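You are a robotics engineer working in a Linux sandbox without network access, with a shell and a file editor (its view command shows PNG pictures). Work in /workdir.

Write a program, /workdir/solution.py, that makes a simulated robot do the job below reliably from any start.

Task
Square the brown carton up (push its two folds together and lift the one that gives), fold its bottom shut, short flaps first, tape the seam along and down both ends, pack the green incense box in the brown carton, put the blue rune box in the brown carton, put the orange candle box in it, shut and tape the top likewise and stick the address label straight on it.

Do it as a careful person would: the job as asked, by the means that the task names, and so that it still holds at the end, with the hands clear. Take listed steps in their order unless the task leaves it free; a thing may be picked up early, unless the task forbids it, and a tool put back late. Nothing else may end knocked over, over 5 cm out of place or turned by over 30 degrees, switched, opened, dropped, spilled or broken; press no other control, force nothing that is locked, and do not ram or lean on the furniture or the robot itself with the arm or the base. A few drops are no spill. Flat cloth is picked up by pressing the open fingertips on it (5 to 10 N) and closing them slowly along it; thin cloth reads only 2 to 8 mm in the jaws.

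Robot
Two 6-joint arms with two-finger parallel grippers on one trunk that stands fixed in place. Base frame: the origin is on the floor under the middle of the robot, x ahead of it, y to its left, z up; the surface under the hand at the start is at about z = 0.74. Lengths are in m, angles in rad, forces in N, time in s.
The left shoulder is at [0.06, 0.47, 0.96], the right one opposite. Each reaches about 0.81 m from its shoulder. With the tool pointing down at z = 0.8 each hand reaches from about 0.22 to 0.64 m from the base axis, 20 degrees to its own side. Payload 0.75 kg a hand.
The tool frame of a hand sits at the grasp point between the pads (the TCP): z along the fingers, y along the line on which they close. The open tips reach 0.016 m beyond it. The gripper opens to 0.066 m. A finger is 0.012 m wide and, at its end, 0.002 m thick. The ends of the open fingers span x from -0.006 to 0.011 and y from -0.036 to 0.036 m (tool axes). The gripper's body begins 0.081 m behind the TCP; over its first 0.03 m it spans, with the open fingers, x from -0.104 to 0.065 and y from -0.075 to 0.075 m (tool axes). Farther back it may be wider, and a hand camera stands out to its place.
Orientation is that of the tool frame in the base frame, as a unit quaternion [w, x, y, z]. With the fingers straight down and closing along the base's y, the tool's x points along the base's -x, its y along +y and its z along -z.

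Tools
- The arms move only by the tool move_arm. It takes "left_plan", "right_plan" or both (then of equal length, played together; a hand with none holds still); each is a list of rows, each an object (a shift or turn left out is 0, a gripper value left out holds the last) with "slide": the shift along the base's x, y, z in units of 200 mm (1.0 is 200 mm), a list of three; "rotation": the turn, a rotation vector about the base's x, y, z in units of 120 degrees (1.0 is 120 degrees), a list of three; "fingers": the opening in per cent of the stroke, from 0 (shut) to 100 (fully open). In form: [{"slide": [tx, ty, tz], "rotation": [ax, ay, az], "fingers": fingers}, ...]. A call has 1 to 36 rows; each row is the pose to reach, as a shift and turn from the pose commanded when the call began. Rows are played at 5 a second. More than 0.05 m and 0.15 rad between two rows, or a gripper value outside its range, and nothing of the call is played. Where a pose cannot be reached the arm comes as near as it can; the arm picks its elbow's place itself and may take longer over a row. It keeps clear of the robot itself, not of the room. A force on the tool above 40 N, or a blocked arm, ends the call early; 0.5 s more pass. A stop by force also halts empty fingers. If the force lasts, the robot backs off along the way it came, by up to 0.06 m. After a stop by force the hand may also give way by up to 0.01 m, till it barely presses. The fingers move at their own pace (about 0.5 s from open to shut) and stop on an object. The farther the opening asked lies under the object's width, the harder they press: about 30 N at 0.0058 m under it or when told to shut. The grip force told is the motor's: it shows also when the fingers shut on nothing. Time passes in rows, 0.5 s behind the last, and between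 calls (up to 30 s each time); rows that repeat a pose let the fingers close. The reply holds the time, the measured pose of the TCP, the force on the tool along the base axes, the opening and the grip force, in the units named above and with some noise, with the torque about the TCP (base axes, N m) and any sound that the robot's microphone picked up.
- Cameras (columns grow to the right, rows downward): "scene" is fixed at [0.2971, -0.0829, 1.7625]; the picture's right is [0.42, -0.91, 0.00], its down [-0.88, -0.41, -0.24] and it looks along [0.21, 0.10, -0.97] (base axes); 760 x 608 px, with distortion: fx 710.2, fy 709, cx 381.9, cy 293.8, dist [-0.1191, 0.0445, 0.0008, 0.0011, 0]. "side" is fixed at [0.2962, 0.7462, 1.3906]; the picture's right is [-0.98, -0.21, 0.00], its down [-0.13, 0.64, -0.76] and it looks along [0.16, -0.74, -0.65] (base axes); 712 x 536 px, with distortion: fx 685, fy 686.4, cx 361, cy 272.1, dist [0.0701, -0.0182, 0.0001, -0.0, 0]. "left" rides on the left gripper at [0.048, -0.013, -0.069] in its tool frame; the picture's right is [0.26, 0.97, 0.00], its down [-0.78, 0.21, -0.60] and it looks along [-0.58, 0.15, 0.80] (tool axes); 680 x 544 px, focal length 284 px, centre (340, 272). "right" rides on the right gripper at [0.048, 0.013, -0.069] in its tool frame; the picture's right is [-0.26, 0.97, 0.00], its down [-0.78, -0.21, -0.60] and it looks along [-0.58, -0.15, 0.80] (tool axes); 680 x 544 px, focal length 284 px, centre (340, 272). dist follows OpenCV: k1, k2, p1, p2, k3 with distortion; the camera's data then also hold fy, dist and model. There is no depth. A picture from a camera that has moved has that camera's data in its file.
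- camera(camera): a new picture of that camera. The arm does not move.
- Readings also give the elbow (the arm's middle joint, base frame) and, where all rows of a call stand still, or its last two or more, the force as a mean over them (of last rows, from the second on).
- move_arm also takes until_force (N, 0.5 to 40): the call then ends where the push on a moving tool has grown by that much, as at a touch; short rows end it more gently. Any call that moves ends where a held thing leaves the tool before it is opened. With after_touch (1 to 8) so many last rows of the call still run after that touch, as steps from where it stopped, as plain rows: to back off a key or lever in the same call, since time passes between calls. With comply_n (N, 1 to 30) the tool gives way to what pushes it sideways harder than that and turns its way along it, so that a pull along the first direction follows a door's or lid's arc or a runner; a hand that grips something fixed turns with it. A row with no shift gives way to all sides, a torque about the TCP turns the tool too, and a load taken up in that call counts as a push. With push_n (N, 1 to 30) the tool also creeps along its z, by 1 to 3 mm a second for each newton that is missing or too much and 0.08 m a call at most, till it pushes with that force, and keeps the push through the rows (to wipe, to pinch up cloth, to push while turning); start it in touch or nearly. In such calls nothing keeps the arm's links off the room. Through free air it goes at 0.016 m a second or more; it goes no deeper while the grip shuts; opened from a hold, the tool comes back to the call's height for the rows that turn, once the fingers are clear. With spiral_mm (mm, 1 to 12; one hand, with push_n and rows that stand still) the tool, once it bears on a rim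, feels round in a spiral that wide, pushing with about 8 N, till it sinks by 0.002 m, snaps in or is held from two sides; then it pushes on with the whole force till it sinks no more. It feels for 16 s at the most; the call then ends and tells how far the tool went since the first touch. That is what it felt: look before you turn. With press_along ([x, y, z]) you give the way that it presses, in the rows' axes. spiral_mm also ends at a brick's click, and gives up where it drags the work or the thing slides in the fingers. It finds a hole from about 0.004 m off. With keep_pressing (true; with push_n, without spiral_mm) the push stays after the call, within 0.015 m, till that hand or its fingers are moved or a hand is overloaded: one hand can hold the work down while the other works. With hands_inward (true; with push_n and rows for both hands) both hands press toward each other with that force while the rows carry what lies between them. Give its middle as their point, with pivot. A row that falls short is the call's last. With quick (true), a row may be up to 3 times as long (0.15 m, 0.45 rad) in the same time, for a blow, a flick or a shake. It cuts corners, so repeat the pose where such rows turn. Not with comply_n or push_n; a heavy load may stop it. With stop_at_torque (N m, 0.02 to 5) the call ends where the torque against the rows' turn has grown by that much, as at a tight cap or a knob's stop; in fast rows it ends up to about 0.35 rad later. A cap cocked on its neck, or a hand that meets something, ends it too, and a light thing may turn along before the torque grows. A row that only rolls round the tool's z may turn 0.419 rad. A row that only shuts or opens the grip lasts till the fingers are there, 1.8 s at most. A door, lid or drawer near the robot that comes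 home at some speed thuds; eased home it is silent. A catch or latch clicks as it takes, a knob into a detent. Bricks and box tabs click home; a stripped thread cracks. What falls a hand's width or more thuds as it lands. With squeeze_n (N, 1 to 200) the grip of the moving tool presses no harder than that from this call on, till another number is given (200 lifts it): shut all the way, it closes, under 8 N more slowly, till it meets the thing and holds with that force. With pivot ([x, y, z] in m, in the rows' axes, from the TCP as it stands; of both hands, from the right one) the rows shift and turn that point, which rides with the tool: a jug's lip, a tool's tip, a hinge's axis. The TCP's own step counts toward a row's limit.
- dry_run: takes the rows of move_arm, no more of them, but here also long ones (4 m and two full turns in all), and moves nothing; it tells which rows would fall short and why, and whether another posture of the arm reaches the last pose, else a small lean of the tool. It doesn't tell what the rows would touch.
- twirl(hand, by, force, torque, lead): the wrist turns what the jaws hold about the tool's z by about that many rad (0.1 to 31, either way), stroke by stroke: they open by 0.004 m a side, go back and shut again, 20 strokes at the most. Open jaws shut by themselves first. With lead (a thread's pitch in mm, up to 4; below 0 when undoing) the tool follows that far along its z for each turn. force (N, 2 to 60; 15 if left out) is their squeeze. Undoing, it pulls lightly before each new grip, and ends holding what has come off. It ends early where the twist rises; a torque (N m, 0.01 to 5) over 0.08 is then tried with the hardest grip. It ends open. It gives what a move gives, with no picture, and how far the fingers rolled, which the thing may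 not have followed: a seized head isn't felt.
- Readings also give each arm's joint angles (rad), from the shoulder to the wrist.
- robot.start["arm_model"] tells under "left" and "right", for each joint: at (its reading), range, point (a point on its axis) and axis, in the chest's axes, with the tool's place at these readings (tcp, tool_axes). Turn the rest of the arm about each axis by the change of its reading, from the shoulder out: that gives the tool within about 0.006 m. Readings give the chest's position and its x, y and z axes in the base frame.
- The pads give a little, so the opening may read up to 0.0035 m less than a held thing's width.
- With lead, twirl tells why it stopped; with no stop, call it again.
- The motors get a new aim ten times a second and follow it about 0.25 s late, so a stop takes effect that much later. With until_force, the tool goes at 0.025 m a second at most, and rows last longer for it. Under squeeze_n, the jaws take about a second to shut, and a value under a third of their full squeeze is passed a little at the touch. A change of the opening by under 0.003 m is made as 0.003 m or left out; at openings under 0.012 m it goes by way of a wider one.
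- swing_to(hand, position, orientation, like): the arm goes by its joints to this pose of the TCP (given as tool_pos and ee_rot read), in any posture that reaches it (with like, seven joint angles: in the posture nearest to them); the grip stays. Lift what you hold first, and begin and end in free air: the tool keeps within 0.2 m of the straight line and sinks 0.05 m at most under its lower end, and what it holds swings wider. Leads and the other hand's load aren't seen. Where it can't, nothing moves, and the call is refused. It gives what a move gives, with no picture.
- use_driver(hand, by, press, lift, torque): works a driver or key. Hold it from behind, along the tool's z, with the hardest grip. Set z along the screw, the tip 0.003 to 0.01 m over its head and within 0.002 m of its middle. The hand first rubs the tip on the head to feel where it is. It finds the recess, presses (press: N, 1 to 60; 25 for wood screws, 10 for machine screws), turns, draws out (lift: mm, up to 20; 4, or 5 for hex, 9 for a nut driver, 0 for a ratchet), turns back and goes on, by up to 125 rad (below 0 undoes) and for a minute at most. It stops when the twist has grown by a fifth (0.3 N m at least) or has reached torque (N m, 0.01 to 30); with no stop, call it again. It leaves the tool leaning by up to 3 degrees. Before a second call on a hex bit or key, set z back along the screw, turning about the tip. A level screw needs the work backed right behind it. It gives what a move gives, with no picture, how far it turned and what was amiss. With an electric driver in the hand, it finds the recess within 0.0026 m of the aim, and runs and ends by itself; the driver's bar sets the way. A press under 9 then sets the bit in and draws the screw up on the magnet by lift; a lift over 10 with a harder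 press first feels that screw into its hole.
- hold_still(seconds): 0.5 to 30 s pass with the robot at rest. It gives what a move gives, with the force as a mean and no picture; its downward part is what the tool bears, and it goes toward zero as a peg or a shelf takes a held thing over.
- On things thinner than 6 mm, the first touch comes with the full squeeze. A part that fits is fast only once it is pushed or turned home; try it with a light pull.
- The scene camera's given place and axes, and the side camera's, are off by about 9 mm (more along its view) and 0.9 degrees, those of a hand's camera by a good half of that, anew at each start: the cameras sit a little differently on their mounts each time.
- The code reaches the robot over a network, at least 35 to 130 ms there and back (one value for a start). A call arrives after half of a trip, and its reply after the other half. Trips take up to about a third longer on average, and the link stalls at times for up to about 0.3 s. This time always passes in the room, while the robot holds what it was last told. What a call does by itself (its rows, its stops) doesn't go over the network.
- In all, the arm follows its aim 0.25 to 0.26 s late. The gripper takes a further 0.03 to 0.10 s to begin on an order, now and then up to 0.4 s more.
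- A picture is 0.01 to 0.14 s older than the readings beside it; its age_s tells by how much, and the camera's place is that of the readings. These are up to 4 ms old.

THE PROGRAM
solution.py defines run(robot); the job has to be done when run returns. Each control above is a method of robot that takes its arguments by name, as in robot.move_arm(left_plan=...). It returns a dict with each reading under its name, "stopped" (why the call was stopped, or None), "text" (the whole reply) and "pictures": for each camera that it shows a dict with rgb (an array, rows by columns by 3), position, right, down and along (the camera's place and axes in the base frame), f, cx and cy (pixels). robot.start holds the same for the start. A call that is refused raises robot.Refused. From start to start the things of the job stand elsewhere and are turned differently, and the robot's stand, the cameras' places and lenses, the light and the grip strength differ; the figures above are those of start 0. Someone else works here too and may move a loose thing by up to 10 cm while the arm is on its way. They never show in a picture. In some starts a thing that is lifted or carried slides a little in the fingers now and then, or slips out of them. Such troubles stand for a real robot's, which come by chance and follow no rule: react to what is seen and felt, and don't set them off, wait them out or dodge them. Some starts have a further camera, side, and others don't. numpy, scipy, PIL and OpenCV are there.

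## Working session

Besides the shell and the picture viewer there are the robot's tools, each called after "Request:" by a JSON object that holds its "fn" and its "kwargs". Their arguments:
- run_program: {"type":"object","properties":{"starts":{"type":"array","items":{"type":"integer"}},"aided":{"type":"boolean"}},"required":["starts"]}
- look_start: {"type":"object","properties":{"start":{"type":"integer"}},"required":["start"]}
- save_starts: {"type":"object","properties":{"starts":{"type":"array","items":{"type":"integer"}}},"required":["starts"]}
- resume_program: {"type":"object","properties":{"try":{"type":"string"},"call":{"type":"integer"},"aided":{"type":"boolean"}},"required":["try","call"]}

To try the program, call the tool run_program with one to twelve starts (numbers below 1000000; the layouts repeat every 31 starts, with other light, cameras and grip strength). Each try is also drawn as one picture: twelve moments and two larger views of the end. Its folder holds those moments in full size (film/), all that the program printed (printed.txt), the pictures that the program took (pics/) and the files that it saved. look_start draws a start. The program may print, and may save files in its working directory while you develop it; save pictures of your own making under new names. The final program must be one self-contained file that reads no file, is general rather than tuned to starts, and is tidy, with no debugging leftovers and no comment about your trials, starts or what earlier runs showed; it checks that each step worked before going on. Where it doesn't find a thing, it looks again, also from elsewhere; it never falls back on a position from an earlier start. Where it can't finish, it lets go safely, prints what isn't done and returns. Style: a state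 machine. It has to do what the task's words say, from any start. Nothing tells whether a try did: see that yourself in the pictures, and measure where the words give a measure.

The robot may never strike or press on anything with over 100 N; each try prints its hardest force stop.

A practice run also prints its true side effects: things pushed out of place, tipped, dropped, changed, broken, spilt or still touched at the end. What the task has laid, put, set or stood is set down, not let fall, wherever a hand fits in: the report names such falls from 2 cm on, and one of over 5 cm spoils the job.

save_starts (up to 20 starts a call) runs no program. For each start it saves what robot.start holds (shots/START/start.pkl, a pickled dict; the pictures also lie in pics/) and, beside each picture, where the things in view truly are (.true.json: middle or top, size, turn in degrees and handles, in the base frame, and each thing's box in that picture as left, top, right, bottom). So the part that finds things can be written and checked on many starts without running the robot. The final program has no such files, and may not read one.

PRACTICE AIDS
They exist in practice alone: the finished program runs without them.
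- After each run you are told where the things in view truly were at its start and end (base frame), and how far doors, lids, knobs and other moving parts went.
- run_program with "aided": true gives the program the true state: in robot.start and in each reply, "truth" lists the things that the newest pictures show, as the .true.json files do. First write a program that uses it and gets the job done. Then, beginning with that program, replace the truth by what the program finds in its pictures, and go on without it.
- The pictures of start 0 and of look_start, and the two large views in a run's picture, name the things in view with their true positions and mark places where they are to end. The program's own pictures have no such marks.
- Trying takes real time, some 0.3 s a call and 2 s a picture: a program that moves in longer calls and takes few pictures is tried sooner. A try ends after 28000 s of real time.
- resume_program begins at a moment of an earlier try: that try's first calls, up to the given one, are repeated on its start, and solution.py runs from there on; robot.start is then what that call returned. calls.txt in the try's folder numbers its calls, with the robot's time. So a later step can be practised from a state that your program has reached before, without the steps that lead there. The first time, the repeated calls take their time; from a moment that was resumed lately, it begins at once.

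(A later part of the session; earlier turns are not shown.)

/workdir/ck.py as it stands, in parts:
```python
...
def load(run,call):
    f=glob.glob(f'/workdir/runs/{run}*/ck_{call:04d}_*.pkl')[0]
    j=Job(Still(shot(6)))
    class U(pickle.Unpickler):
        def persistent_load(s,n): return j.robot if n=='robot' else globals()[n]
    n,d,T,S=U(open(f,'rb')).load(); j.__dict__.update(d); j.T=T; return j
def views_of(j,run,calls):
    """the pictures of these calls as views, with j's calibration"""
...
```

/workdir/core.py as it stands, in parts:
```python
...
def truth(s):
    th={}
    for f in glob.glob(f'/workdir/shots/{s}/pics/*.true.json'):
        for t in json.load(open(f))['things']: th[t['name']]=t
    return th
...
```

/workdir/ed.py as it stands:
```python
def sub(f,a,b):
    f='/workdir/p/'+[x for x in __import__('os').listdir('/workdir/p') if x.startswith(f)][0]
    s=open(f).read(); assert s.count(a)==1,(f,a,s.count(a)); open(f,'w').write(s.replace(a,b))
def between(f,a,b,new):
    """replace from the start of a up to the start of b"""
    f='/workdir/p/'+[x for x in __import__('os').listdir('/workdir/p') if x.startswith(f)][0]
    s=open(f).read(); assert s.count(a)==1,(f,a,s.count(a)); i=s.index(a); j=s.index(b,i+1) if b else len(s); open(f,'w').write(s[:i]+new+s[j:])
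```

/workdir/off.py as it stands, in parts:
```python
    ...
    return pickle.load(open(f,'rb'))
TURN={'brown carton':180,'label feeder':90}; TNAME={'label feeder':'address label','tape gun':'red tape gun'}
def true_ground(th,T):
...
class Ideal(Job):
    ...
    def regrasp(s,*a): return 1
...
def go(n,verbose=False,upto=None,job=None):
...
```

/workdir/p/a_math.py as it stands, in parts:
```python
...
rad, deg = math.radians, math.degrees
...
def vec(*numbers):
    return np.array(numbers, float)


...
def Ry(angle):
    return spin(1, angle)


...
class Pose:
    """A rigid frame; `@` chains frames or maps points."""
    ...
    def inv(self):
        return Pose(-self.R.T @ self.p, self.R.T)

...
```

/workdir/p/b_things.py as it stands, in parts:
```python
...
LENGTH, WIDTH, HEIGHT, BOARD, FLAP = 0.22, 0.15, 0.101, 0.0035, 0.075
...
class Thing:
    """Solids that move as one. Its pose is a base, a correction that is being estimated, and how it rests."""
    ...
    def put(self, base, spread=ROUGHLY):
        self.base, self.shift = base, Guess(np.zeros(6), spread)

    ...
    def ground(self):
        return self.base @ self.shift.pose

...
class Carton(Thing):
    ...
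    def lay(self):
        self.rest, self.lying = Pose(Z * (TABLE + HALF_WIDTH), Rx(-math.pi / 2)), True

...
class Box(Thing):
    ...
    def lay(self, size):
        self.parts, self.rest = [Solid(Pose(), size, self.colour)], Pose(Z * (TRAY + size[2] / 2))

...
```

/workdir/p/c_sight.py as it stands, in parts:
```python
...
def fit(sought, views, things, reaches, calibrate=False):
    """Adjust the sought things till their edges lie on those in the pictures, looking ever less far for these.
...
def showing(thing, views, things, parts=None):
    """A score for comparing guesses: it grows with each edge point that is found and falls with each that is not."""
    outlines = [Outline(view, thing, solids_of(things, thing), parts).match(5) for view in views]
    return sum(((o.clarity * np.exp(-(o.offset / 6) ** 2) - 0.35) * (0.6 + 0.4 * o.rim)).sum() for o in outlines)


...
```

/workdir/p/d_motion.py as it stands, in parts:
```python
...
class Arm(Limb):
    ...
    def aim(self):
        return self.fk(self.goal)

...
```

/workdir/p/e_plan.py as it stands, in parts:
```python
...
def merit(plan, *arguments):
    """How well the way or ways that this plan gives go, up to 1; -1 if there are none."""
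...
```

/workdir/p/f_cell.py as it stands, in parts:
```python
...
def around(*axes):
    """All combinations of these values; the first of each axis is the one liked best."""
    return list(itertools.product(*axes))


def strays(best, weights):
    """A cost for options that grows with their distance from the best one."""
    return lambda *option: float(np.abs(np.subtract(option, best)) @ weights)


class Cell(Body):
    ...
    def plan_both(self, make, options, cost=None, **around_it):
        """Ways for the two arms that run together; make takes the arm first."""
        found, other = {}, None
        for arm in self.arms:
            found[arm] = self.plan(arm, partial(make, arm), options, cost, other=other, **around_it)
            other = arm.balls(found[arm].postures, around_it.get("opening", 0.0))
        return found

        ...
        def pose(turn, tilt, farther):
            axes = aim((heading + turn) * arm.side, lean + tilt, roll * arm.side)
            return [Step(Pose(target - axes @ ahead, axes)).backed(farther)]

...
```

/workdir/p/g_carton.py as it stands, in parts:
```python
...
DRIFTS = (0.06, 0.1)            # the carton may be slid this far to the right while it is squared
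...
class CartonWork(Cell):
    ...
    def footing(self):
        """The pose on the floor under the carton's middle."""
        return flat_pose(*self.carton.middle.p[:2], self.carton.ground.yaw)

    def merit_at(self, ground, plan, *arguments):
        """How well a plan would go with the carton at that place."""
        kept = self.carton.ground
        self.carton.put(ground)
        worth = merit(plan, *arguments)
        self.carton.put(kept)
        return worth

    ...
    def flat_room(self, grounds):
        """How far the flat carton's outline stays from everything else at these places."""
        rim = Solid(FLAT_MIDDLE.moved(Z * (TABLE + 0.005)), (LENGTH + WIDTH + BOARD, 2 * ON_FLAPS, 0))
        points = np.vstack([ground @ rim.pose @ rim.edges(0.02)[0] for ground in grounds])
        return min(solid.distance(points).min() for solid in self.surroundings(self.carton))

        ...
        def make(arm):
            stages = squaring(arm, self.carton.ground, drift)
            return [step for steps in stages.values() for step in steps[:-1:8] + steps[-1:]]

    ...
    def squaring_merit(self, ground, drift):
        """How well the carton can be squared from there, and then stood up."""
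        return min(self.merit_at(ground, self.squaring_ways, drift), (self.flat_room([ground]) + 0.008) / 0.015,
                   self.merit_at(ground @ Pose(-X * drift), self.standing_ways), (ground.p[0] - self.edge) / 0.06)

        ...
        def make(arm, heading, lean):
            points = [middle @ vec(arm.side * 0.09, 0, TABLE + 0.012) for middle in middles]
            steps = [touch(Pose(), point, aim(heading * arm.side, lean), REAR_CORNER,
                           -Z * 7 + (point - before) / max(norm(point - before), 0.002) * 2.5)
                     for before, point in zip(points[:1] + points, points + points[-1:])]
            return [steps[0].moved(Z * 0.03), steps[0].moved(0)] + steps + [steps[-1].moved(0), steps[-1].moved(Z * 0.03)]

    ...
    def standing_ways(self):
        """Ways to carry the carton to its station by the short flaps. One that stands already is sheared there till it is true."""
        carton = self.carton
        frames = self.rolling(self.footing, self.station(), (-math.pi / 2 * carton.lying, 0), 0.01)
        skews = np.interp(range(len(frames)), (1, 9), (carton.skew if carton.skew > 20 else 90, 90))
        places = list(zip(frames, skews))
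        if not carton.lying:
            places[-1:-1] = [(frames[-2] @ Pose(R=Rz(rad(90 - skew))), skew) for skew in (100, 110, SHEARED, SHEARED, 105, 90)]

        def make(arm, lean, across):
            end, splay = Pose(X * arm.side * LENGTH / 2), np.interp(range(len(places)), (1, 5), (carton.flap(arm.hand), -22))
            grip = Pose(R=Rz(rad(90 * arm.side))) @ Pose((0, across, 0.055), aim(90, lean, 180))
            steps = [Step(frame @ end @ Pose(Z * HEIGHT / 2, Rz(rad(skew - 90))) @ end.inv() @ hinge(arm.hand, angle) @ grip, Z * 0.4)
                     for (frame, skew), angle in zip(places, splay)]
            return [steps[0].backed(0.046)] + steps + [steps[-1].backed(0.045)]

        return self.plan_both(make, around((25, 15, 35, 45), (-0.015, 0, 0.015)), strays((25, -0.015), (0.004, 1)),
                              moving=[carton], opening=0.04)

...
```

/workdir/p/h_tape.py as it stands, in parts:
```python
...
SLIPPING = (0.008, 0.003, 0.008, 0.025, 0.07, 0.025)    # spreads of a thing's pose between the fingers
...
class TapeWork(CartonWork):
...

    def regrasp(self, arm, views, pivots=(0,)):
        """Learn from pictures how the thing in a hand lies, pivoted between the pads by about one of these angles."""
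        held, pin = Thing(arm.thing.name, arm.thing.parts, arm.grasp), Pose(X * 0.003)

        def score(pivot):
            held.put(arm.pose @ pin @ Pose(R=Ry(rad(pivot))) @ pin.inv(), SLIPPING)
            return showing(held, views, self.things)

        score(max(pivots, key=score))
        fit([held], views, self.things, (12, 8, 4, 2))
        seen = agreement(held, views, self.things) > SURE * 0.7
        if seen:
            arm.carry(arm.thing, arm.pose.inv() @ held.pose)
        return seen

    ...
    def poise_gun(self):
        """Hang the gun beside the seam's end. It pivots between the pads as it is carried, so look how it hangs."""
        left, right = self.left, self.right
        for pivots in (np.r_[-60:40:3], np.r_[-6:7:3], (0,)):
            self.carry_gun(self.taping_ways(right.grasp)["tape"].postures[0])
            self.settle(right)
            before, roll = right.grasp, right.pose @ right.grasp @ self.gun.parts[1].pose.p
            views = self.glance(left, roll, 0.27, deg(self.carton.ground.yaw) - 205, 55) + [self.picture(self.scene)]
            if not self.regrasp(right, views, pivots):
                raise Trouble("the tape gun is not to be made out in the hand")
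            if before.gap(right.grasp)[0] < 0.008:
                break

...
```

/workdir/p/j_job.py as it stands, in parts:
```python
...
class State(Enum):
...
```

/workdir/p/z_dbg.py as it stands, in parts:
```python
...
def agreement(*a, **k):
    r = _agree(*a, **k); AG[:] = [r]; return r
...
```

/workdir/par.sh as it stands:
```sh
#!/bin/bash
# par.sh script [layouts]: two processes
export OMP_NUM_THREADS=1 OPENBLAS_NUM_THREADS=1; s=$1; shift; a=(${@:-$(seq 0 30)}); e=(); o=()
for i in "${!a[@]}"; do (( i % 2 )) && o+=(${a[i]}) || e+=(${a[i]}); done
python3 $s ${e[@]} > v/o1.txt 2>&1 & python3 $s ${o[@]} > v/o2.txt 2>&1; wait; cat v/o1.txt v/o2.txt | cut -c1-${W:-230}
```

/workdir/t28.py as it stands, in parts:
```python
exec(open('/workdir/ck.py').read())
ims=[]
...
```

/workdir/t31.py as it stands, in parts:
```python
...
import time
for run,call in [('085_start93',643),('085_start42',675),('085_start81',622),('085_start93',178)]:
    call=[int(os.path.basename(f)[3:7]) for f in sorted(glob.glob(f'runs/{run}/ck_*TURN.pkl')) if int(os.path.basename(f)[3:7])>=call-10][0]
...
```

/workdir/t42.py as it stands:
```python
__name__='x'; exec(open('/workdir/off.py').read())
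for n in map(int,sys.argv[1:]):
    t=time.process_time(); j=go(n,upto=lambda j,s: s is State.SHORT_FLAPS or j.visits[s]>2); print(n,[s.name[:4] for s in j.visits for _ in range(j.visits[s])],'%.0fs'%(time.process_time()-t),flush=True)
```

View /workdir/v/a.png

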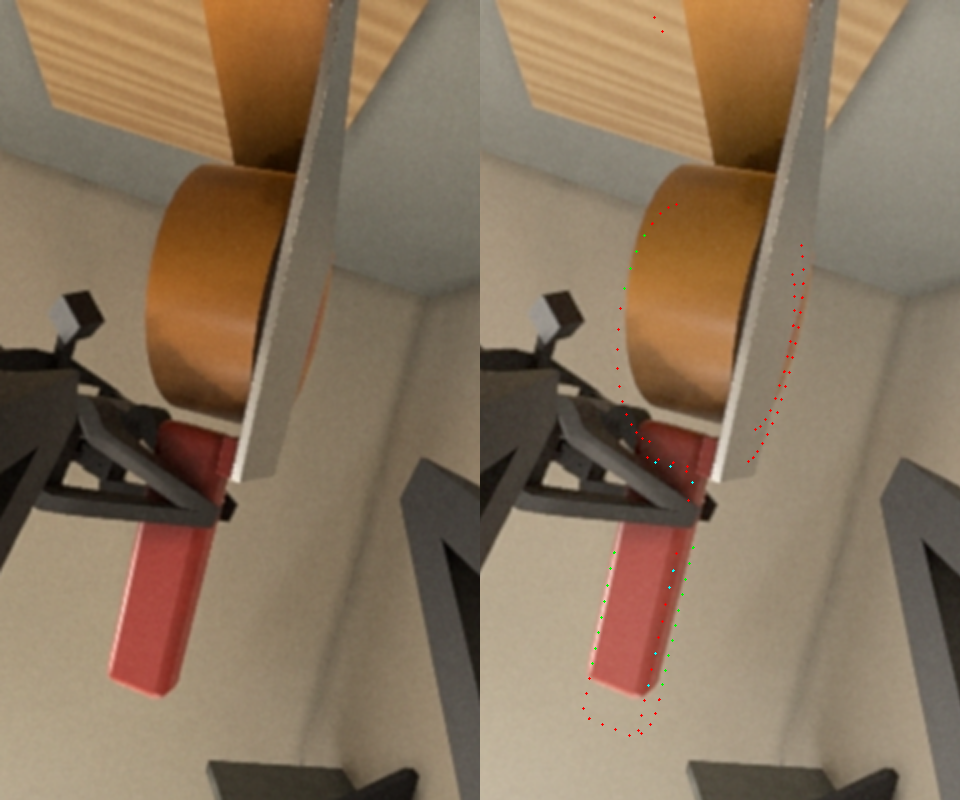

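```bash
cd /workdir; export OMP_NUM_THREADS=1 OPENBLAS_NUM_THREADS=1; grep -n "regrasp" p/*.py; cat > e1.py <<'EOF'
from ed import *
between('h', '    def regrasp(self', '        fit([held], views', '''    def regrasp(self, arm, views, pivots=(0,), slides=(0,)):
        """Learn from pictures how the thing in a hand lies; it may have pivoted, and slid along its x, by about so much."""
        held, pin, pivot, slide = Thing(arm.thing.name, arm.thing.parts, arm.grasp), Pose(X * 0.003), 0, 0

        def score(pivot, slide):
            held.put(arm.pose @ pin @ Pose(R=Ry(rad(pivot))) @ pin.inv() @ Pose(arm.grasp.R[:, 0] * slide), SLIPPING)
            return showing(held, views, self.things)

        for _ in range(2):
            pivot = max(pivots, key=lambda pivot: score(pivot, slide))
            slide = max(slides, key=lambda slide: score(pivot, slide))
        score(pivot, slide)
''')
sub('h', 'if not self.regrasp(right, views, pivots):', 'if not self.regrasp(right, views, pivots, np.r_[-0.012:0.04:0.004]):')
EOF
python3 e1.py; cat > t41.py <<'EOF'
exec(open('/workdir/ck.py').read())
for run,c0,calls in (('085_start42',703,[713,714]),):
  j=load(run,c0); V=views_of(j,run,calls); a=j.right; t0=time.process_time()
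  ok=j.regrasp(a,V,np.r_[-60:40:3],np.r_[-0.012:0.04:0.004]); held=Thing('g',a.thing.parts,a.grasp); held.put(a.pose)
  t=V[0].truth.get('red tape gun') or V[1].truth['red tape gun']
  M=a.pose@a.grasp; print(ok,agreement(held,V,j.things),time.process_time()-t0,(M.inv()@vec(*t['centre'])-vec(-0.141,0.05,0))*1e3,(M.inv()@vec(*t['handles'][0])-vec(-0.235,0.032,0))*1e3, a.grasp.inv().p)
EOF
python3 t41.py; cat > t43.py <<'EOF'
__name__='x'; exec(open('/workdir/off.py').read())
for n in (3,15):
    j=Ideal(n); print('edge',j.lay[0],'leaflet',j.lay[1:4],j.lay[5]['brown carton'])
    j=go(n,True,upto=lambda j,s: s is State.SHORT_FLAPS or j.visits[s]>2,job=j); print(j.footing.p,deg(j.footing.yaw),j.carton.form.value)
EOF
python3 t43.py | cut -c1-200
```

```text
p/h_tape.py:94:    def regrasp(self, arm, views, pivots=(0,)):
p/h_tape.py:261:            if not self.regrasp(right, views, pivots):
p/z_dbg.py:70:_wrap(TapeWork, 'regrasp', lambda j, r, a, *k: NOTES.append('rg%.2f/%.0f' % (AG[0], deg(lg(a.grasp.R @ Rx(math.pi))[1])) + gun_error(j)))
True 0.567520126671278 1.6322589279999997 [-2.366   6.6998  7.6524] [-1.571   6.5465  8.1814] [-0.2045  0.0288  0.0007]
edge 0.36 leaflet (np.float64(0.7385615441678378), np.float64(0.11948896698639533), 0.003157707094711829) (np.float64(0.464), np.float64(0.03), 1.6231562043547265)
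SURVEY 0.0s [] []
LINE_UP 0.1s [('l', (-40, 20), 0.35, 2667), ('r', (-40, 10), 0.38, 2667)] []
SQUARE 0.2s [('l', (25, 0.015), 0.29, 1403), ('r', (25, 0), 0.12, 1766), ('l', (), 0.38, 1365), ('r', (), 0.52, 2019)] []
STAND 0.8s [('l', (25, 0.015), 0.29, 1353), ('r', (25, 0), 0.13, 1766)] []
3 FAIL 4 TRUE_UP the left arm has no way to do this ['standing_ways:210', 'plan_both:70', 'plan:62', 'plan:63']
   (15, 0.015) bend 1 ease -0.30 at 0.0/19 lo2 room -1000 at 0.0 
   (15, 0.015) bend -1 ease -0.35 at 0.0/19 lo4 room -1000 at 0.0 
   (15, 0) bend 1 ease -0.38 at 0.0/19 lo2 room -1000 at 0.0 
   (15, 0) bend -1 ease -0.38 at 0.0/19 lo2 room -1000 at 0.0 
[ 0.45   -0.0065  0.    ] 90.0 [85. -5. -5.  0.  0.]
edge 0.25 leaflet (np.float64(0.6794047571456407), np.float64(-0.05931746115065372), 0.00429894141457713) (np.float64(0.4221058975903108), np.float64(0.016244168116708722), 1.5796710738928188)
SURVEY 0.0s [] []
LINE_UP 0.1s [('l', (-60, 10), 0.3, 2667), ('r', (-40, 20), 0.2, 2667)] []
SQUARE 0.2s [('l', (35, 0), 0.09, 608), ('r', (35, 0), 0.09, 1514), ('l', (), 0.27, 790), ('r', (), 0.54, 880)] []
15 FAIL 3 STAND the right arm has no way to do this ['standing_ways:210', 'plan_both:70', 'plan:62', 'plan:63']
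   (35, 0) bend 1 ease -0.04 at 1.0/13 hi5 room 29 at 0.0 ball 5 vs None [-0.12  0.    0.73] 29
   (35, 0.015) bend 1 ease -0.09 at 1.0/13 hi5 room 25 at 0.0 ball 5 vs None [-0.12  0.    0.73] 25
   (25, -0.015) bend 1 ease -0.12 at 1.0/13 hi5 room 22 at 0.0 ball 5 vs None [-0.12  0.    0.73] 22
   (45, 0.015) bend 1 ease -0.29 at 12.0/13 lo2 room 39 at 0.0 ball 5 vs None [-0.12  0.    0.73] 39
[ 0.4414 -0.0819  0.    ] 98.0 [80.  0.  0.  0.  0.]
```

```bash
cd /workdir; export OMP_NUM_THREADS=1 OPENBLAS_NUM_THREADS=1; cat > e1.py <<'EOF'
from ed import *
sub('g', 'def make(arm, lean, across):', 'def make(arm, lean, across, roll):')
sub('g', 'aim(90, lean, 180))', 'aim(90, lean, roll))')
sub('g', '''        return self.plan_both(make, around((25, 15, 35, 45), (-0.015, 0, 0.015)), strays((25, -0.015), (0.004, 1)),
                              moving=[carton], opening=0.04)''', '''        leans = (25, 15, 32, 38, 45) if carton.lying else (0, 15, -15)
        return self.plan_both(make, around(leans, (-0.015, 0, 0.015, 0.03), (180, 0)),
                              strays((leans[0], -0.015 * carton.lying, 180), (0.004, 1, 0.0003)), moving=[carton], opening=0.04)''')
sub('h', '''    def regrasp(self, arm, views, pivots=(0,), slides=(0,)):
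        """Learn from pictures how the thing in a hand lies; it may have pivoted, and slid along its x, by about so much."""''',
'''    def regrasp(self, arm, views, pivots):
        """Learn from pictures how the thing in a hand lies. It may have slid along its x, and pivoted by one of these angles."""''')
sub('h', 'slide = max(slides, key', 'slide = max(np.r_[-0.012:0.04:0.004], key')
sub('h', 'if not self.regrasp(right, views, pivots, np.r_[-0.012:0.04:0.004]):', 'if not self.regrasp(right, views, pivots):')
EOF
python3 e1.py; python3 t43.py | cut -c1-200; timeout 500 ./par.sh t42.py 9 11 26 12 18 28
```

```text
edge 0.36 leaflet (np.float64(0.7385615441678378), np.float64(0.11948896698639533), 0.003157707094711829) (np.float64(0.464), np.float64(0.03), 1.6231562043547265)
SURVEY 0.0s [] []
LINE_UP 0.1s [('l', (-40, 20), 0.35, 2667), ('r', (-40, 10), 0.38, 2667)] []
SQUARE 0.2s [('l', (25, 0.015, 180), 0.29, 1403), ('r', (25, 0, 180), 0.12, 1766), ('l', (), 0.38, 1365), ('r', (), 0.52, 2019)] []
STAND 0.8s [('l', (25, 0.015, 180), 0.29, 1353), ('r', (25, 0, 180), 0.13, 1766)] []
TRUE_UP 0.0s [('l', (0, 0, 180), 0.35, 2667), ('r', (0, 0, 180), 0.46, 2667)] []
[ 0.45   -0.0065  0.    ] 90.0 [85. -5. -5.  0.  0.]
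edge 0.25 leaflet (np.float64(0.6794047571456407), np.float64(-0.05931746115065372), 0.00429894141457713) (np.float64(0.4221058975903108), np.float64(0.016244168116708722), 1.5796710738928188)
SURVEY 0.0s [] []
LINE_UP 0.1s [('l', (-60, 10), 0.3, 2667), ('r', (-40, 20), 0.2, 2667)] []
SQUARE 0.3s [('l', (25, -0.015, 180), 0.18, 1270), ('r', (32, 0, 180), 0.08, 1579), ('l', (), 0.31, 369), ('r', (), 0.49, 708)] []
15 FAIL 3 STAND the right arm has no way to do this ['standing_ways:211', 'plan_both:70', 'plan:62', 'plan:63']
   (45, 0.03, 180) bend 1 ease -0.01 at 12.0/13 hi4 room 40 at 0.0 ball 0 vs red [ 0.37 -0.37  0.78] 47
   (32, -0.015, 180) bend 1 ease -0.02 at 1.0/13 hi5 room 40 at 0.0 ball 5 vs None [-0.12  0.    0.73] 49
   (38, 0.015, 180) bend 1 ease -0.04 at 1.0/13 hi5 room 40 at 0.0 ball 5 vs None [-0.12  0.    0.73] 47
   (45, 0.03, 0) bend 1 ease -0.01 at 12.0/13 hi4 room 1 at 0.0 ball 7 vs None [-0.12  0.    0.73] 1
[ 0.4614 -0.0819  0.    ] 98.0 [80.  0.  0.  0.  0.]
9 ['SURV', 'SQUA', 'STAN', 'TRUE'] 1s
26 ['SURV', 'LINE', 'SQUA', 'STAN', 'TRUE'] 29s
18 ['SURV', 'LINE', 'SQUA', 'STAN', 'TRUE'] 62s
11 ['SURV', 'LINE', 'SQUA', 'STAN', 'TRUE'] 9s
12 ['SURV', 'LINE', 'SQUA', 'STAN', 'TRUE'] 60s
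28 ['SURV', 'LINE', 'SQUA', 'STAN', 'TRUE'] 18s
```

```bash
cd /workdir; export OMP_NUM_THREADS=1 OPENBLAS_NUM_THREADS=1; cat > e1.py <<'EOF'
from ed import *
sub('g', '''        return min(self.merit_at(ground, self.squaring_ways, drift), (self.flat_room([ground]) + 0.008) / 0.015,
                   self.merit_at(ground @ Pose(-X * drift), self.standing_ways), (ground.p[0] - self.edge) / 0.06)''',
'''        squared = ground @ Pose(X * (WIDTH / 2 * math.cos(rad(self.carton.skew)) - drift - 0.015))
        worth = min((self.flat_room([ground]) + 0.008) / 0.015, (ground.p[0] - self.edge) / 0.06)
        for place, *plan in ((ground, self.squaring_ways, drift), (squared, self.standing_ways)):
            worth = min(worth, self.merit_at(place, *plan)) if worth > 0 else worth
        return worth''')
EOF
python3 e1.py; cat > t42.py <<'EOF'
__name__='x'; exec(open('/workdir/off.py').read())
for n in map(int,sys.argv[1:]):
    t=time.process_time(); I=[]
    def up(j,s):
        if s is State.SQUARE: I.append((mm(j.carton.ground.p[:2]),round(deg(j.carton.ground.yaw)),[round(j.squaring_merit(j.carton.ground,d),2) for d in DRIFTS]))
        if s is State.STAND: I.append(round(merit(j.standing_ways),2))
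        return s is State.SHORT_FLAPS or j.visits[s]>2
    j=go(n,upto=up); print(n,j.visits[State.LINE_UP],*I,'%.0fs'%(time.process_time()-t),flush=True)
def mm(v): pass
EOF
sed -i "1a def mm(v): return '(' + ','.join('%.0f' % (x * 1e3) for x in v) + ')'" t42.py; sed -i '$d' t42.py; timeout 550 ./par.sh t42.py | sed 's/np.float64//g' | sort -n
```

```text
   (38, 0.03, 180) bend 1 ease -0.01 at 1.0/13 hi5 room 32 at 0.0 ball 5 vs None [-0.12  0.    0.73] 32
   (45, 0.03, 180) bend 1 ease -0.01 at 12.0/13 hi4 room 40 at 0.0 ball 0 vs red [ 0.37 -0.37  0.78] 47
0 1 ('(465,47)', 90, [-1.0, 1.0]) 0.52 1s
1 1 ('(465,47)', 90, [(0.63), 1.0]) 0.52 2s
2 0 ('(480,80)', 90, [1.0, 1.0]) 1.0 1s
3 1 ('(465,47)', 90, [0.97, 0.97]) 0.68 2s
4 1 ('(465,-13)', 90, [1.0, 0.92]) 0.15 2s
5 1 ('(465,95)', 90, [(0.85), (0.84)]) 1.0 8s
6 0 ('(465,35)', 90, [(0.65), 1.0]) 0.53 1s
7 1 ('(465,35)', 98, [(0.96), (0.96)]) 0.34 6s
8 1 ('(465,35)', 90, [1.0, 1.0]) 0.96 1s
9 1 ('(465,23)', 98, [(0.46), 0.95]) 0.35 15s
9 FAIL 3 STAND no free way for the right arm ['come_to:82', 'approach:77', 'travel:47', 'route:123']
10 1 ('(445,35)', 90, [(0.57), (0.57)]) 0.41 22s
11 1 ('(465,23)', 90, [(0.91), 0.98]) -1.0 2s
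11 FAIL 3 STAND the right arm has no way to do this ['standing_ways:214', 'plan_both:70', 'plan:62', 'plan:63']
12 1 ('(485,23)', 82, [(0.3), (0.3)]) 0.83 10s
13 1 ('(485,47)', 82, [1.0, 1.0]) 1.0 5s
14 1 ('(465,47)', 98, [(0.9), (0.9)]) 0.57 8s
15 1 ('(445,35)', 98, [(0.22), (0.37)]) -1.0 14s
15 FAIL 3 STAND the right arm has no way to do this ['standing_ways:214', 'plan_both:70', 'plan:62', 'plan:63']
16 1 ('(451,95)', 90, [(0.82), (0.82)]) 0.91 9s
17 1 ('(485,47)', 90, [1.0, 1.0]) 1.0 2s
18 1 ('(465,23)', 82, [(0.26), (0.19)]) 0.42 17s
19 1 ('(465,47)', 90, [0.98, 0.98]) 0.86 2s
20 1 ('(465,11)', 90, [1.0, 1.0]) 0.59 2s
21 1 ('(445,-1)', 90, [(0.39), (0.39)]) 0.48 23s
22 1 ('(445,59)', 98, [(0.4), (0.74)]) 0.23 10s
23 0 ('(478,-36)', 88, [1.0, 0.9]) 0.19 1s
24 1 ('(465,47)', 90, [(0.99), (0.99)]) 0.52 2s
25 1 ('(465,11)', 98, [1.0, 0.75]) 0.14 3s
26 1 ('(445,83)', 98, [(0.4), (0.74)]) 0.43 18s
27 1 ('(465,59)', 98, [-1.0, (1.0)]) 0.34 4s
28 1 ('(465,35)', 98, [1.0, 1.0]) 0.34 4s
29 1 ('(445,83)', 98, [(0.4), (0.74)]) 0.43 10s
30 1 ('(465,-1)', 90, [(0.84), (0.84)]) 0.37 6s
```

```bash
cd /workdir; export OMP_NUM_THREADS=1 OPENBLAS_NUM_THREADS=1; cat > e1.py <<'EOF'
from ed import *
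sub('g', '''        skews = np.interp(range(len(frames)), (1, 9), (carton.skew if carton.skew > 20 else 90, 90))
''', '''        skews = np.interp(range(len(frames)), (1, 9), (90 if carton.lying else carton.skew, 90))
''')
EOF
python3 e1.py; timeout 550 ./par.sh t42.py 9 11 15 4 23 25 22 7 12 18| sed 's/np.float64//g' | sort -n; grep -h "^[0-9]* SQUARE" runs/08[25]*/log.txt | grep -v TROUBLE | sed -E 's/.* M /M /' | cut -c1-100
```

```text
4 1 ('(465,-13)', 90, [1.0, 0.92]) 1.0 2s
7 1 ('(465,35)', 98, [(0.96), (0.96)]) 1.0 6s
9 1 ('(465,23)', 98, [(0.46), 0.95]) 0.9 9s
11 1 ('(465,23)', 90, [(0.91), 0.98]) 0.98 2s
12 1 ('(485,23)', 82, [(0.3), (0.3)]) 1.0 9s
15 1 ('(445,35)', 98, [(0.22), (0.37)]) 0.77 14s
18 1 ('(465,23)', 82, [(0.26), (0.19)]) 0.32 17s
22 1 ('(445,59)', 98, [(0.4), (0.74)]) 0.77 9s
23 0 ('(478,-36)', 88, [1.0, 0.9]) 1.0 1s
25 1 ('(465,11)', 98, [1.0, 0.75]) 1.0 3s
M (470,-65,818) h92 78 0 0 0 0 | T d(-0,7,-0) dh0.8 tilt0 77 0 0 0 -0 / 0 0 0 0
M (478,-4,818) h91 77 0 0 0 0 | T d(-3,3,-0) dh0.4 tilt0 77 0 -0 0 0 / 0 -0 0 0
M (455,-37,818) h97 78 0 0 0 0 | T d(7,1,-0) dh-0.0 tilt0 77 0 -0 0 0 / 0 -0 0 0
M (466,-101,818) h83 77 0 0 0 0 | T d(-1,-1,-0) dh-0.1 tilt0 77 0 -0 0 0 / 0 -0 0 0
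M (459,-76,818) h98 78 0 0 0 0 | T d(2,2,-0) dh-0.0 tilt0 78 0 0 0 0 / 0 0 0 0
M (469,-41,818) h91 78 0 0 0 0 | T d(-3,-3,-0) dh0.0 tilt0 78 0 -0 0 0 / 0 -0 0 0
M (467,-72,818) h91 77 0 0 0 0 | T d(-3,-1,-0) dh-0.2 tilt0 77 0 -0 0 0 / 0 -0 0 0
M (468,-39,818) h91 77 0 0 0 0 | T d(-0,8,-0) dh0.6 tilt0 76 0 -0 0 0 / 0 -0 0 0
M (476,-3,818) h92 77 0 0 0 0 | T d(-4,4,-0) dh0.7 tilt0 77 0 -0 0 0 / 0 -0 0 0
M (462,-36,818) h102 78 0 0 0 0 | T d(7,1,-0) dh-0.1 tilt0 78 0 -0 0 0 / 0 -0 0 0
M (471,-99,818) h84 77 0 0 0 0 | T d(-1,0,-0) dh-0.0 tilt0 77 0 -0 0 0 / 0 -0 0 0
M (499,-75,818) h90 77 0 0 0 0 | T d(-3,-2,-0) dh-0.1 tilt0 77 0 -0 0 0 / 0 -0 0 0
M (465,-71,818) h91 77 0 0 0 0 | T d(-4,-1,-0) dh-0.2 tilt0 77 0 -0 0 0 / 0 -0 0 0
```

```bash
cd /workdir; export OMP_NUM_THREADS=1 OPENBLAS_NUM_THREADS=1; cat > e1.py <<'EOF'
from ed import *
sub('g', '(-0.015, 0, 0.015, 0.03), (180, 0)),', '(-0.015, 0, 0.015, 0.03), (180, 172, 188)),')
sub('g', '(0.004, 1, 0.0003))', '(0.004, 1, 0.008))')
EOF
python3 e1.py; cut -c1-200 runs/085_start74/log.txt; grep -h "SHORT_FLAPS" runs/08[25]*/log.txt | grep -v TROUBLE | sed -E 's/ M \([^)]*\)//; s/T d\([^)]*\) dh[^ ]* tilt0//; s/ \/.*//' | cut -c1-100
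```

```text
0 SURVEY M (423,-39,818) h92 2 0 0 0 0 | T d(-0,-0,-0) dh-0.0 tilt0 2 0 -0 0 0 / 0 -0 0 0
59 LINE_UP cf0.93 w0.99 M (472,-52,818) h84 2 0 0 0 0 | T d(-1,-1,-0) dh-0.1 tilt0 2 0 -0 0 0 / 0 -0 0 0
71 LINE_UP cf0.97 w1.00 M (473,-52,818) h83 2 0 0 0 0 | T d(-1,-2,-0) dh-0.1 tilt0 2 0 -0 0 0 / 0 -0 0 0
  #94 STOP stopped in row 5 (left hand): the force on the tool passed its limit at 40 N (the readings are from after the stop); the commanded pose is now the mea
83 SQUARE TROUBLE #94 stopped in row 5 (left hand): the force on the tool passed its limit at 40 N (the readings are from after the stop); the commanded pose is now the measured one ['follow', 'play',
94 RECOVER M (473,-52,818) h83 2 0 0 0 0 | T d(-1,-1,-0) dh-0.1 tilt0 2 0 -0 0 0 / 0 -0 0 0
101 LINE_UP cf0.98 w1.00 M (473,-53,818) h83 2 0 0 0 0 | T d(-1,-2,-0) dh-0.1 tilt0 2 0 -0 0 0 / 0 -0 0 0
115 SQUARE cf0.92 feel(3,-2) w0.97 M (471,-99,818) h84 77 0 0 0 0 | T d(-1,0,-0) dh-0.0 tilt0 77 0 -0 0 0 / 0 -0 0 0
143 STAND cf0.78 w0.96 M (429,1,866) h91 88 -6 -8 -1 1 | T d(0,0,-0) dh-0.3 tilt0 88 -8 -8 0 0 / 0 -0 0 -0
167 SHORT_FLAPS cf0.96 w0.91 M (430,-3,866) h91 88 65 51 -1 1 | T d(-2,-2,-0) dh-0.2 tilt0 87 67 50 -2 -0 / 0 -0 1 1
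182 SHORT_FLAPS cf0.94 w0.92 M (432,0,866) h91 88 79 53 -1 1 | T d(-0,-1,-0) dh-0.5 tilt0 88 79 52 1 -2 / 0 -0 1 1
195 SHORT_FLAPS cf0.95 w0.94 M (433,2,866) h91 88 77 54 -1 1 | T d(-0,-1,-0) dh-0.3 tilt0 88 77 54 1 -1 / 0 -0 0 2
209 SHORT_FLAPS cf0.94 w0.92 M (434,5,866) h91 88 66 54 -1 1 | T d(-0,-0,-0) dh-0.3 tilt0 87 67 54 0 -2 / 0 -0 0 2
calls 223 cpu 129
100 SHORT_FLAPS cf0.96 w0.88 h89 88 57 61 1 1 |  87 57 63 -1 -0
115 SHORT_FLAPS cf0.91 w0.92 h90 88 66 61 1 1 |  88 66 63 -0 -1
136 SHORT_FLAPS cf0.93 w0.85 h90 86 63 50 1 1 |  88 63 50 -1 -2
151 SHORT_FLAPS cf0.86 w0.86 h90 86 65 52 1 1 |  87 65 53 -2 -2
165 SHORT_FLAPS cf0.85 w0.87 h91 86 65 55 1 1 |  87 65 54 -0 -1
179 SHORT_FLAPS cf0.87 w0.86 h91 86 65 56 1 1 |  88 65 55 -1 -1
151 SHORT_FLAPS cf0.97 w0.89 h89 87 57 62 1 1 |  87 57 62 -1 0
166 SHORT_FLAPS cf0.89 w0.88 h88 87 64 62 1 1 |  87 65 62 -2 -0
491 SHORT_FLAPS cf0.92 w0.94 h87 90 63 62 -40 -39 |  89 62 61 -40 -39
125 SHORT_FLAPS cf0.95 w0.86 h92 85 58 17 -1 -0 |  87 56 50 0 0
140 SHORT_FLAPS cf0.74 w0.78 h92 85 71 15 -1 -0 |  88 63 52 -1 -1
154 SHORT_FLAPS cf0.72 w0.83 h92 85 77 14 -1 -0 |  88 66 54 -1 -1
168 SHORT_FLAPS cf0.68 w0.89 h91 85 76 54 -1 -0 |  88 83 54 1 1
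114 SHORT_FLAPS cf0.98 w0.87 h91 85 65 63 0 -0 |  87 65 64 -2 -1
114 SHORT_FLAPS cf0.96 w0.92 h92 85 57 69 -1 -0 |  87 56 69 -2 0
129 SHORT_FLAPS cf0.83 w0.93 h91 85 58 60 -1 -0 |  87 58 61 1 0
514 SHORT_FLAPS cf0.87 w0.88 h87 90 61 64 -41 -39 |  90 62 64 -40 -39
113 SHORT_FLAPS cf0.91 w0.88 h93 87 64 62 -1 1 |  87 66 62 -2 -1
609 SHORT_FLAPS cf0.86 w0.87 h86 90 62 62 -39 -35 |  89 61 62 -39 -34
101 SHORT_FLAPS cf0.96 w0.92 h90 88 60 61 -0 0 |  87 62 61 -2 -1
167 SHORT_FLAPS cf0.96 w0.91 h91 88 65 51 -1 1 |  87 67 50 -2 -0
182 SHORT_FLAPS cf0.94 w0.92 h91 88 79 53 -1 1 |  88 79 52 1 -2
195 SHORT_FLAPS cf0.95 w0.94 h91 88 77 54 -1 1 |  88 77 54 1 -1
209 SHORT_FLAPS cf0.94 w0.92 h91 88 66 54 -1 1 |  87 67 54 0 -2
102 SHORT_FLAPS cf0.81 w0.87 h89 88 62 66 -1 1 |  87 64 63 -2 -1
557 SHORT_FLAPS cf0.89 w0.88 h87 90 63 61 -41 -39 |  90 62 61 -40 -38
115 SHORT_FLAPS cf0.97 w0.86 h92 84 63 60 1 -0 |  87 63 61 -2 -1
579 SHORT_FLAPS cf0.88 w0.91 h87 90 60 60 -40 -36 |  90 61 60 -40 -36
```

```bash
cd /workdir; cat p/i_pack.py; grep -vE "^    " runs/085_start67/log.txt | tail -22 | sed -E 's/ M \(.*//' | cut -c1-220
```

```text
# ------------------------------------------------------------------ packing and labelling

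FLOOR = -HEIGHT + 0.0045        # of the carton's inside, from its top
BERTHS = {"green incense box": (0, 0.048), "blue rune box": (-0.042, -0.02), "orange candle box": (0.048, -0.02)}
PINCH = 0.013 - LABEL_LENGTH / 2                        # where along the label it is taken
HANGING = (0.005, 0.005, 0.005, 0.03, 0.1, 0.12)        # spreads of its pose in the fingers


def box_grip(box, lean, roll, along, tilt=0):
    """The tool in a box's frame, holding it across its width. Tilted sideways, it rights the box as it closes."""
    return touch(Pose(), vec(along, 0, box.half[2] - 0.017), Rx(rad(tilt)) @ aim(0, lean, roll)).pose


def label_grip(frame, grip, x, z, out=0.0):
    """The fingertips, one over the other, with the label's end at a place in a frame, or so far out from there.

    By the grip's pitch they bend that end up; with a swivel they come from one side and take it by the corner.
    """
    pitch, swivel, roll = grip
    corner = vec(np.interp(abs(swivel), (25, 90), (0, -0.005)), np.interp(swivel, (-45, 45), (0.025, -0.025)), 0)
    return touch(frame, vec(x, 0, z) + corner - Rz(rad(swivel)) @ X * out, Ry(rad(pitch)) @ aim(swivel, 90, roll))


def peeling(frame, bank, *grip):
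    """The steps that take the label from its place. Where the reach is short, the hand is raised by a bank angle."""
    steps = [label_grip(frame, grip, *place) for place in (
        (PINCH, 0.02, 0.036), (PINCH, 0, 0.026), (PINCH, 0), (-0.046, 0.03), (-0.05, 0.06), (-0.06, 0.1), (-0.08, 0.15))]
    tilt = rv(frame.R @ X * -math.copysign(rad(bank), grip[1]))
    return [touch(Pose(), step.pose @ TIP, tilt @ step.pose.R) for step in steps]


def sticking(frame, *grip):
    """The steps that lay the hanging label on a frame, far end first, and let go of it."""
    arc = [(LABEL_LENGTH / 2 - math.sqrt(0.01 - z * z), z) for z in (0.05, 0.03, 0.014)]
    places = [(-0.02, 0.11), (-0.02, 0.068)] + arc + [(PINCH, 0.017, 0.033), (PINCH, 0.06, 0.07)]
    return [label_grip(frame, grip, *place) for place in places]


def dabbing(frame, x, heading, lean):
    return [touch(frame, vec(x, 0, z), aim(heading, lean), REAR_CORNER, -Z * force)
            for z, force in ((0.03, 0), (0, 0), (0, 6), (0, 6), (0, 0), (0.012, 0))]


class PackWork(TapeWork):
    """Putting the boxes into the carton and the label onto it."""

    def __init__(self, robot):
        super().__init__(robot)
        self.label_hold = None          # the grip with which the label was taken
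        self.label_laid = False         # on the carton, but not yet inspected

    def stowing(self, arm, box, grasp):
        """The best way to set a box, held so, down at its berth in the carton; None if there is none."""
        (x, y), top = BERTHS[box.name], self.carton.top

        def make(tilt, pitch, turn, shift, sideways):
            R = Rx(rad(tilt)) @ Ry(rad(pitch)) @ Rz(rad(turn))
            down = Step(top @ Pose((x + shift, y + sideways, FLOOR + np.abs(R[2]) @ box.half + 0.002), R) @ grasp.inv())
            above = down.moved(Z * 0.075 - top.R @ Y * y * 0.3)
            return [above.moved(Z * 0.06), above, down.moved(Z * 0.02), down]

        solids, opening = self.obstacles(box), 2 * box.half[1] + 0.008
        options = around((0, 8, 16, 24, -8, -16), (0, 7, -7), (0, 180), (0, 0.01, -0.01), (0, -0.006 * np.sign(y)))
        return best_way(arm, make, options, lambda q: clearance(arm.cover(q, opening), solids),
                        strays(0, (0.002, 0.008, 0, 2, 4)), least=-0.002, enough=0.007)

    def picking(self, arm, box, opening):
        """The best way to take a box so that it can then be put into the carton."""
        grips = around((10, 20, 0, 30, 40), (0, 180), (0, -box.half[0] * 0.35))
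        stowings = {grip: self.stowing(arm, box, box_grip(box, *grip).inv()) for grip in grips}

        def make(turn, tilt, *grip):
            step = Step(box.pose @ Pose(R=Rz(rad(turn))) @ box_grip(box, *grip, tilt))
            return [step.backed(0.04), step, step.moved(Z * 0.03).backed(0.02), step.moved(Z * 0.05).backed(0.06)]

        def cost(turn, tilt, *grip):
            return 0.2 - stowings[grip].merit + 0.001 * grip[0] + abs(grip[2]) + 0.006 * abs(tilt)

        turns = (0, 180) if box.half[0] > box.half[1] else (0, 90, 180, 270)
        options = [(*way, *grip) for way in around(turns, (0, 9, -9, 16, -16, 21, -21)) for grip in grips if stowings[grip]]
        return self.plan(arm, make, options, cost, enough=0.008, opening=opening, moving=[box], touching=self.trays)

    def pick(self, box):
        self.spot(box)
        arm, opening = self.arm_for(box), min(STROKE, 2 * box.half[1] + 0.02)
        way = self.picking(arm, box, opening)
        steps = self.come_to(box, {arm: way}, opening)[arm]
        self.follow({arm: [steps[1].backed(0.025)]}, 0.012)
        self.settle(arm)
        self.follow({arm: steps[1:2]}, 0.007)
        self.take(arm, box, box_grip(box, *way.option[2:]).inv(), 2 * box.half[1] - 0.008)
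        self.follow({arm: steps[2:]}, 0.012)

    def stow(self, arm):
        box, carton = arm.thing, self.carton
        way = self.stowing(arm, box, arm.grasp)
        if way is None:
            raise NoWay(f"there is no way into the carton for the {box.name}")
        steps = self.come_to(carton, {arm: way}, None)[arm]
        self.follow({arm: steps[1:2]}, 0.015)
        self.settle(arm)
        self.follow({arm: steps[2:]}, 0.008)
        placed = arm.aim @ arm.grasp
        self.release(arm, 2 * box.half[1] + 0.008)
        box.put(flat_pose(*placed.p[:2], placed.yaw))
        self.count_in(box)
        self.follow({arm: steps[2::-1]}, 0.015)
        views = self.watch(**{name: (carton.flap(name), 6) for name in carton.FLAPS})
        del carton.contents[box]
        if self.track(box, views) < SURE * 0.7:
            self.retrieve(box)
        else:
            self.count_in(box)

    def count_in(self, box):
        pose = self.carton.top.inv() @ box.pose
        self.carton.contents[box] = flat_pose(*pose.p[:2], pose.yaw, FLOOR + box.half[2])

    def retrieve(self, box):
        """Find a box that has left the fingers, on whichever face. Seen nowhere, it lies where it was let go of."""
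        self.rest()
        view, left_at, finds = self.picture(self.scene), (box.faces[0], box.ground), []
        for size in box.faces:
            box.lay(size)
            finds.append((self.search(box, [view], (0.5, 0), 0.7), size, box.ground))
        share, *found = max(finds, key=lambda find: find[0])
        size, ground = found if share > SURE else left_at
        box.lay(size)
        box.put(ground)
        if (np.abs(self.carton.top.inv() @ box.centre)[:2] < (HALF_LENGTH, HALF_WIDTH)).all():
            self.count_in(box)
        elif share > SURE:
            self.seat(box)
            self.things.append(box)

    def put_down(self, arm):
        """Return a box or the label to where it was taken from."""
        steps = [Step(arm.origin.moved(Z * 0.05)), Step(arm.origin)]
        self.travel(arm, self.plan(arm, lambda: steps, [()], least=-1).postures[0])
        self.follow({arm: steps}, 0.008)
        self.release(arm, min(STROKE, arm.width + 0.02))
        self.withdraw(arm)

    # -------------------------------------------------------------- the label

    def label_frame(self, turn, side):
        """A place for the label on the carton: along the seam, on one of the flaps."""
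        return self.carton.top @ flat_pose(0, 0.028 * side, rad(turn), BOARD)

    def laying(self, *grip):
        """The best ways to lay the label on the carton with this grip, and to press it on with the other hand."""
        left, solids, touchable = self.left, self.surroundings(self.carton), [self.table] + self.carton.solids()
        lay = best_way(left, lambda *place: sticking(self.label_frame(*place), *grip), around((180, 0), (1, -1)),
                       lambda postures: clearance(left.cover(postures, 0.012), solids, touchable), least=0, enough=0.006)
        if lay is None:
            raise NoWay("the carton is out of the label's reach")
        press = self.plan(self.right, partial(dabbing, self.label_frame(*lay.option), 0.04),
                          around(range(0, 360, 30), (45, 35, 55)), strays((180, 45), (0.0004, 0.003)),
                          touching=[self.carton], other=swept(left.cover(lay.postures[-7:], 0.012)))
        return {"lay": lay, "press": press}

    def peelings(self):
        """For each grip that can take the label from the feeder, the best way; the best of these first."""
        room, ways = self.room(self.left, 0.026, [self.feeder], [self.carton]), []
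        for grip in around((30, 22), (0, 25, -25, 50, -50, 70, -70, 90, -90, 100, -100), (90, -90)):
            ways.append(best_way(self.left, lambda *option: peeling(self.feeder.pose, *option),
                                 [(bank, *grip) for bank in (0, 10, 20) if abs(grip[1]) > 60 or not bank], room,
                                 strays((0, 30, 0, 0), (0.008, 0.005, 0.0015, 0)), enough=0.006))
        return sorted(filter(None, ways), key=lambda way: -way.merit)

    def labelling(self, peelings):
        """The first of these ways to take the label with which it can then be laid on the carton."""
        room = self.room(self.left, 0.026, [self.feeder])
        for peel in peelings:
            if room(peel.postures).min() > 0.002 and merit(self.laying, *peel.option[1:]) > 0.3:
                return {"peel": peel, **self.laying(*peel.option[1:])}
        raise NoWay("the label cannot be brought to the carton")

    def labelling_place(self):
        def place(ahead, aside, turn):
            return flat_pose(self.station().p[0] + ahead, aside, rad(turn))

        plan = partial(self.labelling, self.peelings())
        return None if merit(plan) > 0 else self.place_for(
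            plan, around((0, 0.04), (0, -0.04, -0.08), (90, 120, 60, 150, 165, 45)), place, strays((0, 0, 120), (2, 1, 0.002)))

    def label_on_feeder(self, views):
        return agreement(self.feeder, views, self.things, [0]) > SURE

    def peel(self):
        left, feeder = self.left, self.feeder
        if not self.label_on_feeder(self.spot(feeder)):
            raise Trouble("there is no label on the feeder")
        way = self.labelling(self.peelings())["peel"]
        steps = self.come_to(feeder, {left: way}, 0.026)[left]
        self.follow({left: steps[1:2]}, 0.01)
        self.settle(left)
        self.follow({left: steps[2:3]}, 0.006)
        self.label_hold = grip = way.option[1:]
        hanging = Pose(X * PINCH, Ry(rad(grip[0] + 13))) @ Pose(-X * PINCH)
        self.take(left, self.label, label_grip(Pose(), grip, PINCH, 0).pose.inv() @ hanging, -1)
        self.follow({left: steps[3:]}, 0.006)

    def stick(self):
        left, right, label = self.left, self.right, self.label
        lay, press = self.laying(*self.label_hold).values()
        self.approach({left: lay}, None)
        self.confirm(self.carton)
        views, held = [self.picture(self.scene)], left.pose @ left.grasp
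        label.put(held)
        seen = self.track(label, views, HANGING, (8, 5, 3, 2)) > SURE
        if not seen and self.label_on_feeder(views):
            self.release(left, 0.02)
            raise Trouble("the label has stayed on the feeder")
        frame = self.label_frame(*lay.option)
        steps = sticking(frame @ Pose(R=Rz(wrap(held.yaw - label.pose.yaw) * seen)), *self.label_hold)
        self.follow({left: steps[:-2]}, 0.005)
        left.carry(None)
        label.put(frame)
        self.label_laid = True
        self.approach({right: press}, 0)
        self.follow({right: dabbing(frame, 0.04, *press.option)[1:4]}, 0.008)
        self.grip([left], 0.012)
        self.follow({left: steps[-2:]}, 0.006)
        self.rest(left)
        dabs = [step for x in (0.01, -0.02, -0.048) for step in dabbing(frame, x, *press.option)[1:]]
        self.follow({right: dabbing(frame, 0.04, *press.option)[4:] + dabs}, 0.008)
        self.withdraw(right)

    def label_is_on(self):
        """Look whether the label lies on the carton's top, and straight."""
        label, views = self.label, self.look_round()
        self.locate(views)
        return (self.track(label, views, ROUGHLY, (20, 12, 6, 3, 2)) > SURE
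                and abs(wrap(label.pose.yaw - self.carton.ground.yaw, math.pi)) < rad(8))
324 INSPECT_TAPE #################0.63 #####0.61
[[(172, 10, 1), (45,), (0.02, 135, 58)]]
327 TAPE rg0.72/9(-4,2,-2) cf0.80 FLAWED
381 INSPECT_TAPE #################0.62 #####0.59
384 PUT_GUN tr0.87
401 TURN cf0.89 w0.90
414 TIP_OVER cf0.84 w0.97
430 STAND cf0.74 w0.93
456 SPREAD cf0.93 w0.92
470 SPREAD cf0.90 w0.93
483 PICK cf1.00 w34.4
496 STOW cf0.88 w0.93 tr0.96 green(-11,48,-32)2
  #524 STOP stopped in row 5 (right hand): the held thing left the tool; the commanded pose is now the measured one
512 PICK TROUBLE #524 stopped in row 5 (right hand): the held thing left the tool; the commanded pose is now the measured one ['follow', 'play', 'check'] cf1.00 w57.3 last1.00
524 RECOVER
535 PICK TROUBLE #549 the right hand has missed the blue rune box ['pick', 'take'] cf0.97 last0.97
549 RECOVER
557 PICK TROUBLE #571 the right hand has missed the blue rune box ['pick', 'take'] cf0.94 last0.94
571 RECOVER
579 PICK TROUBLE #593 the right hand has missed the blue rune box ['pick', 'take'] cf0.95 last0.95
593 RECOVER
calls 601 cpu 130
```

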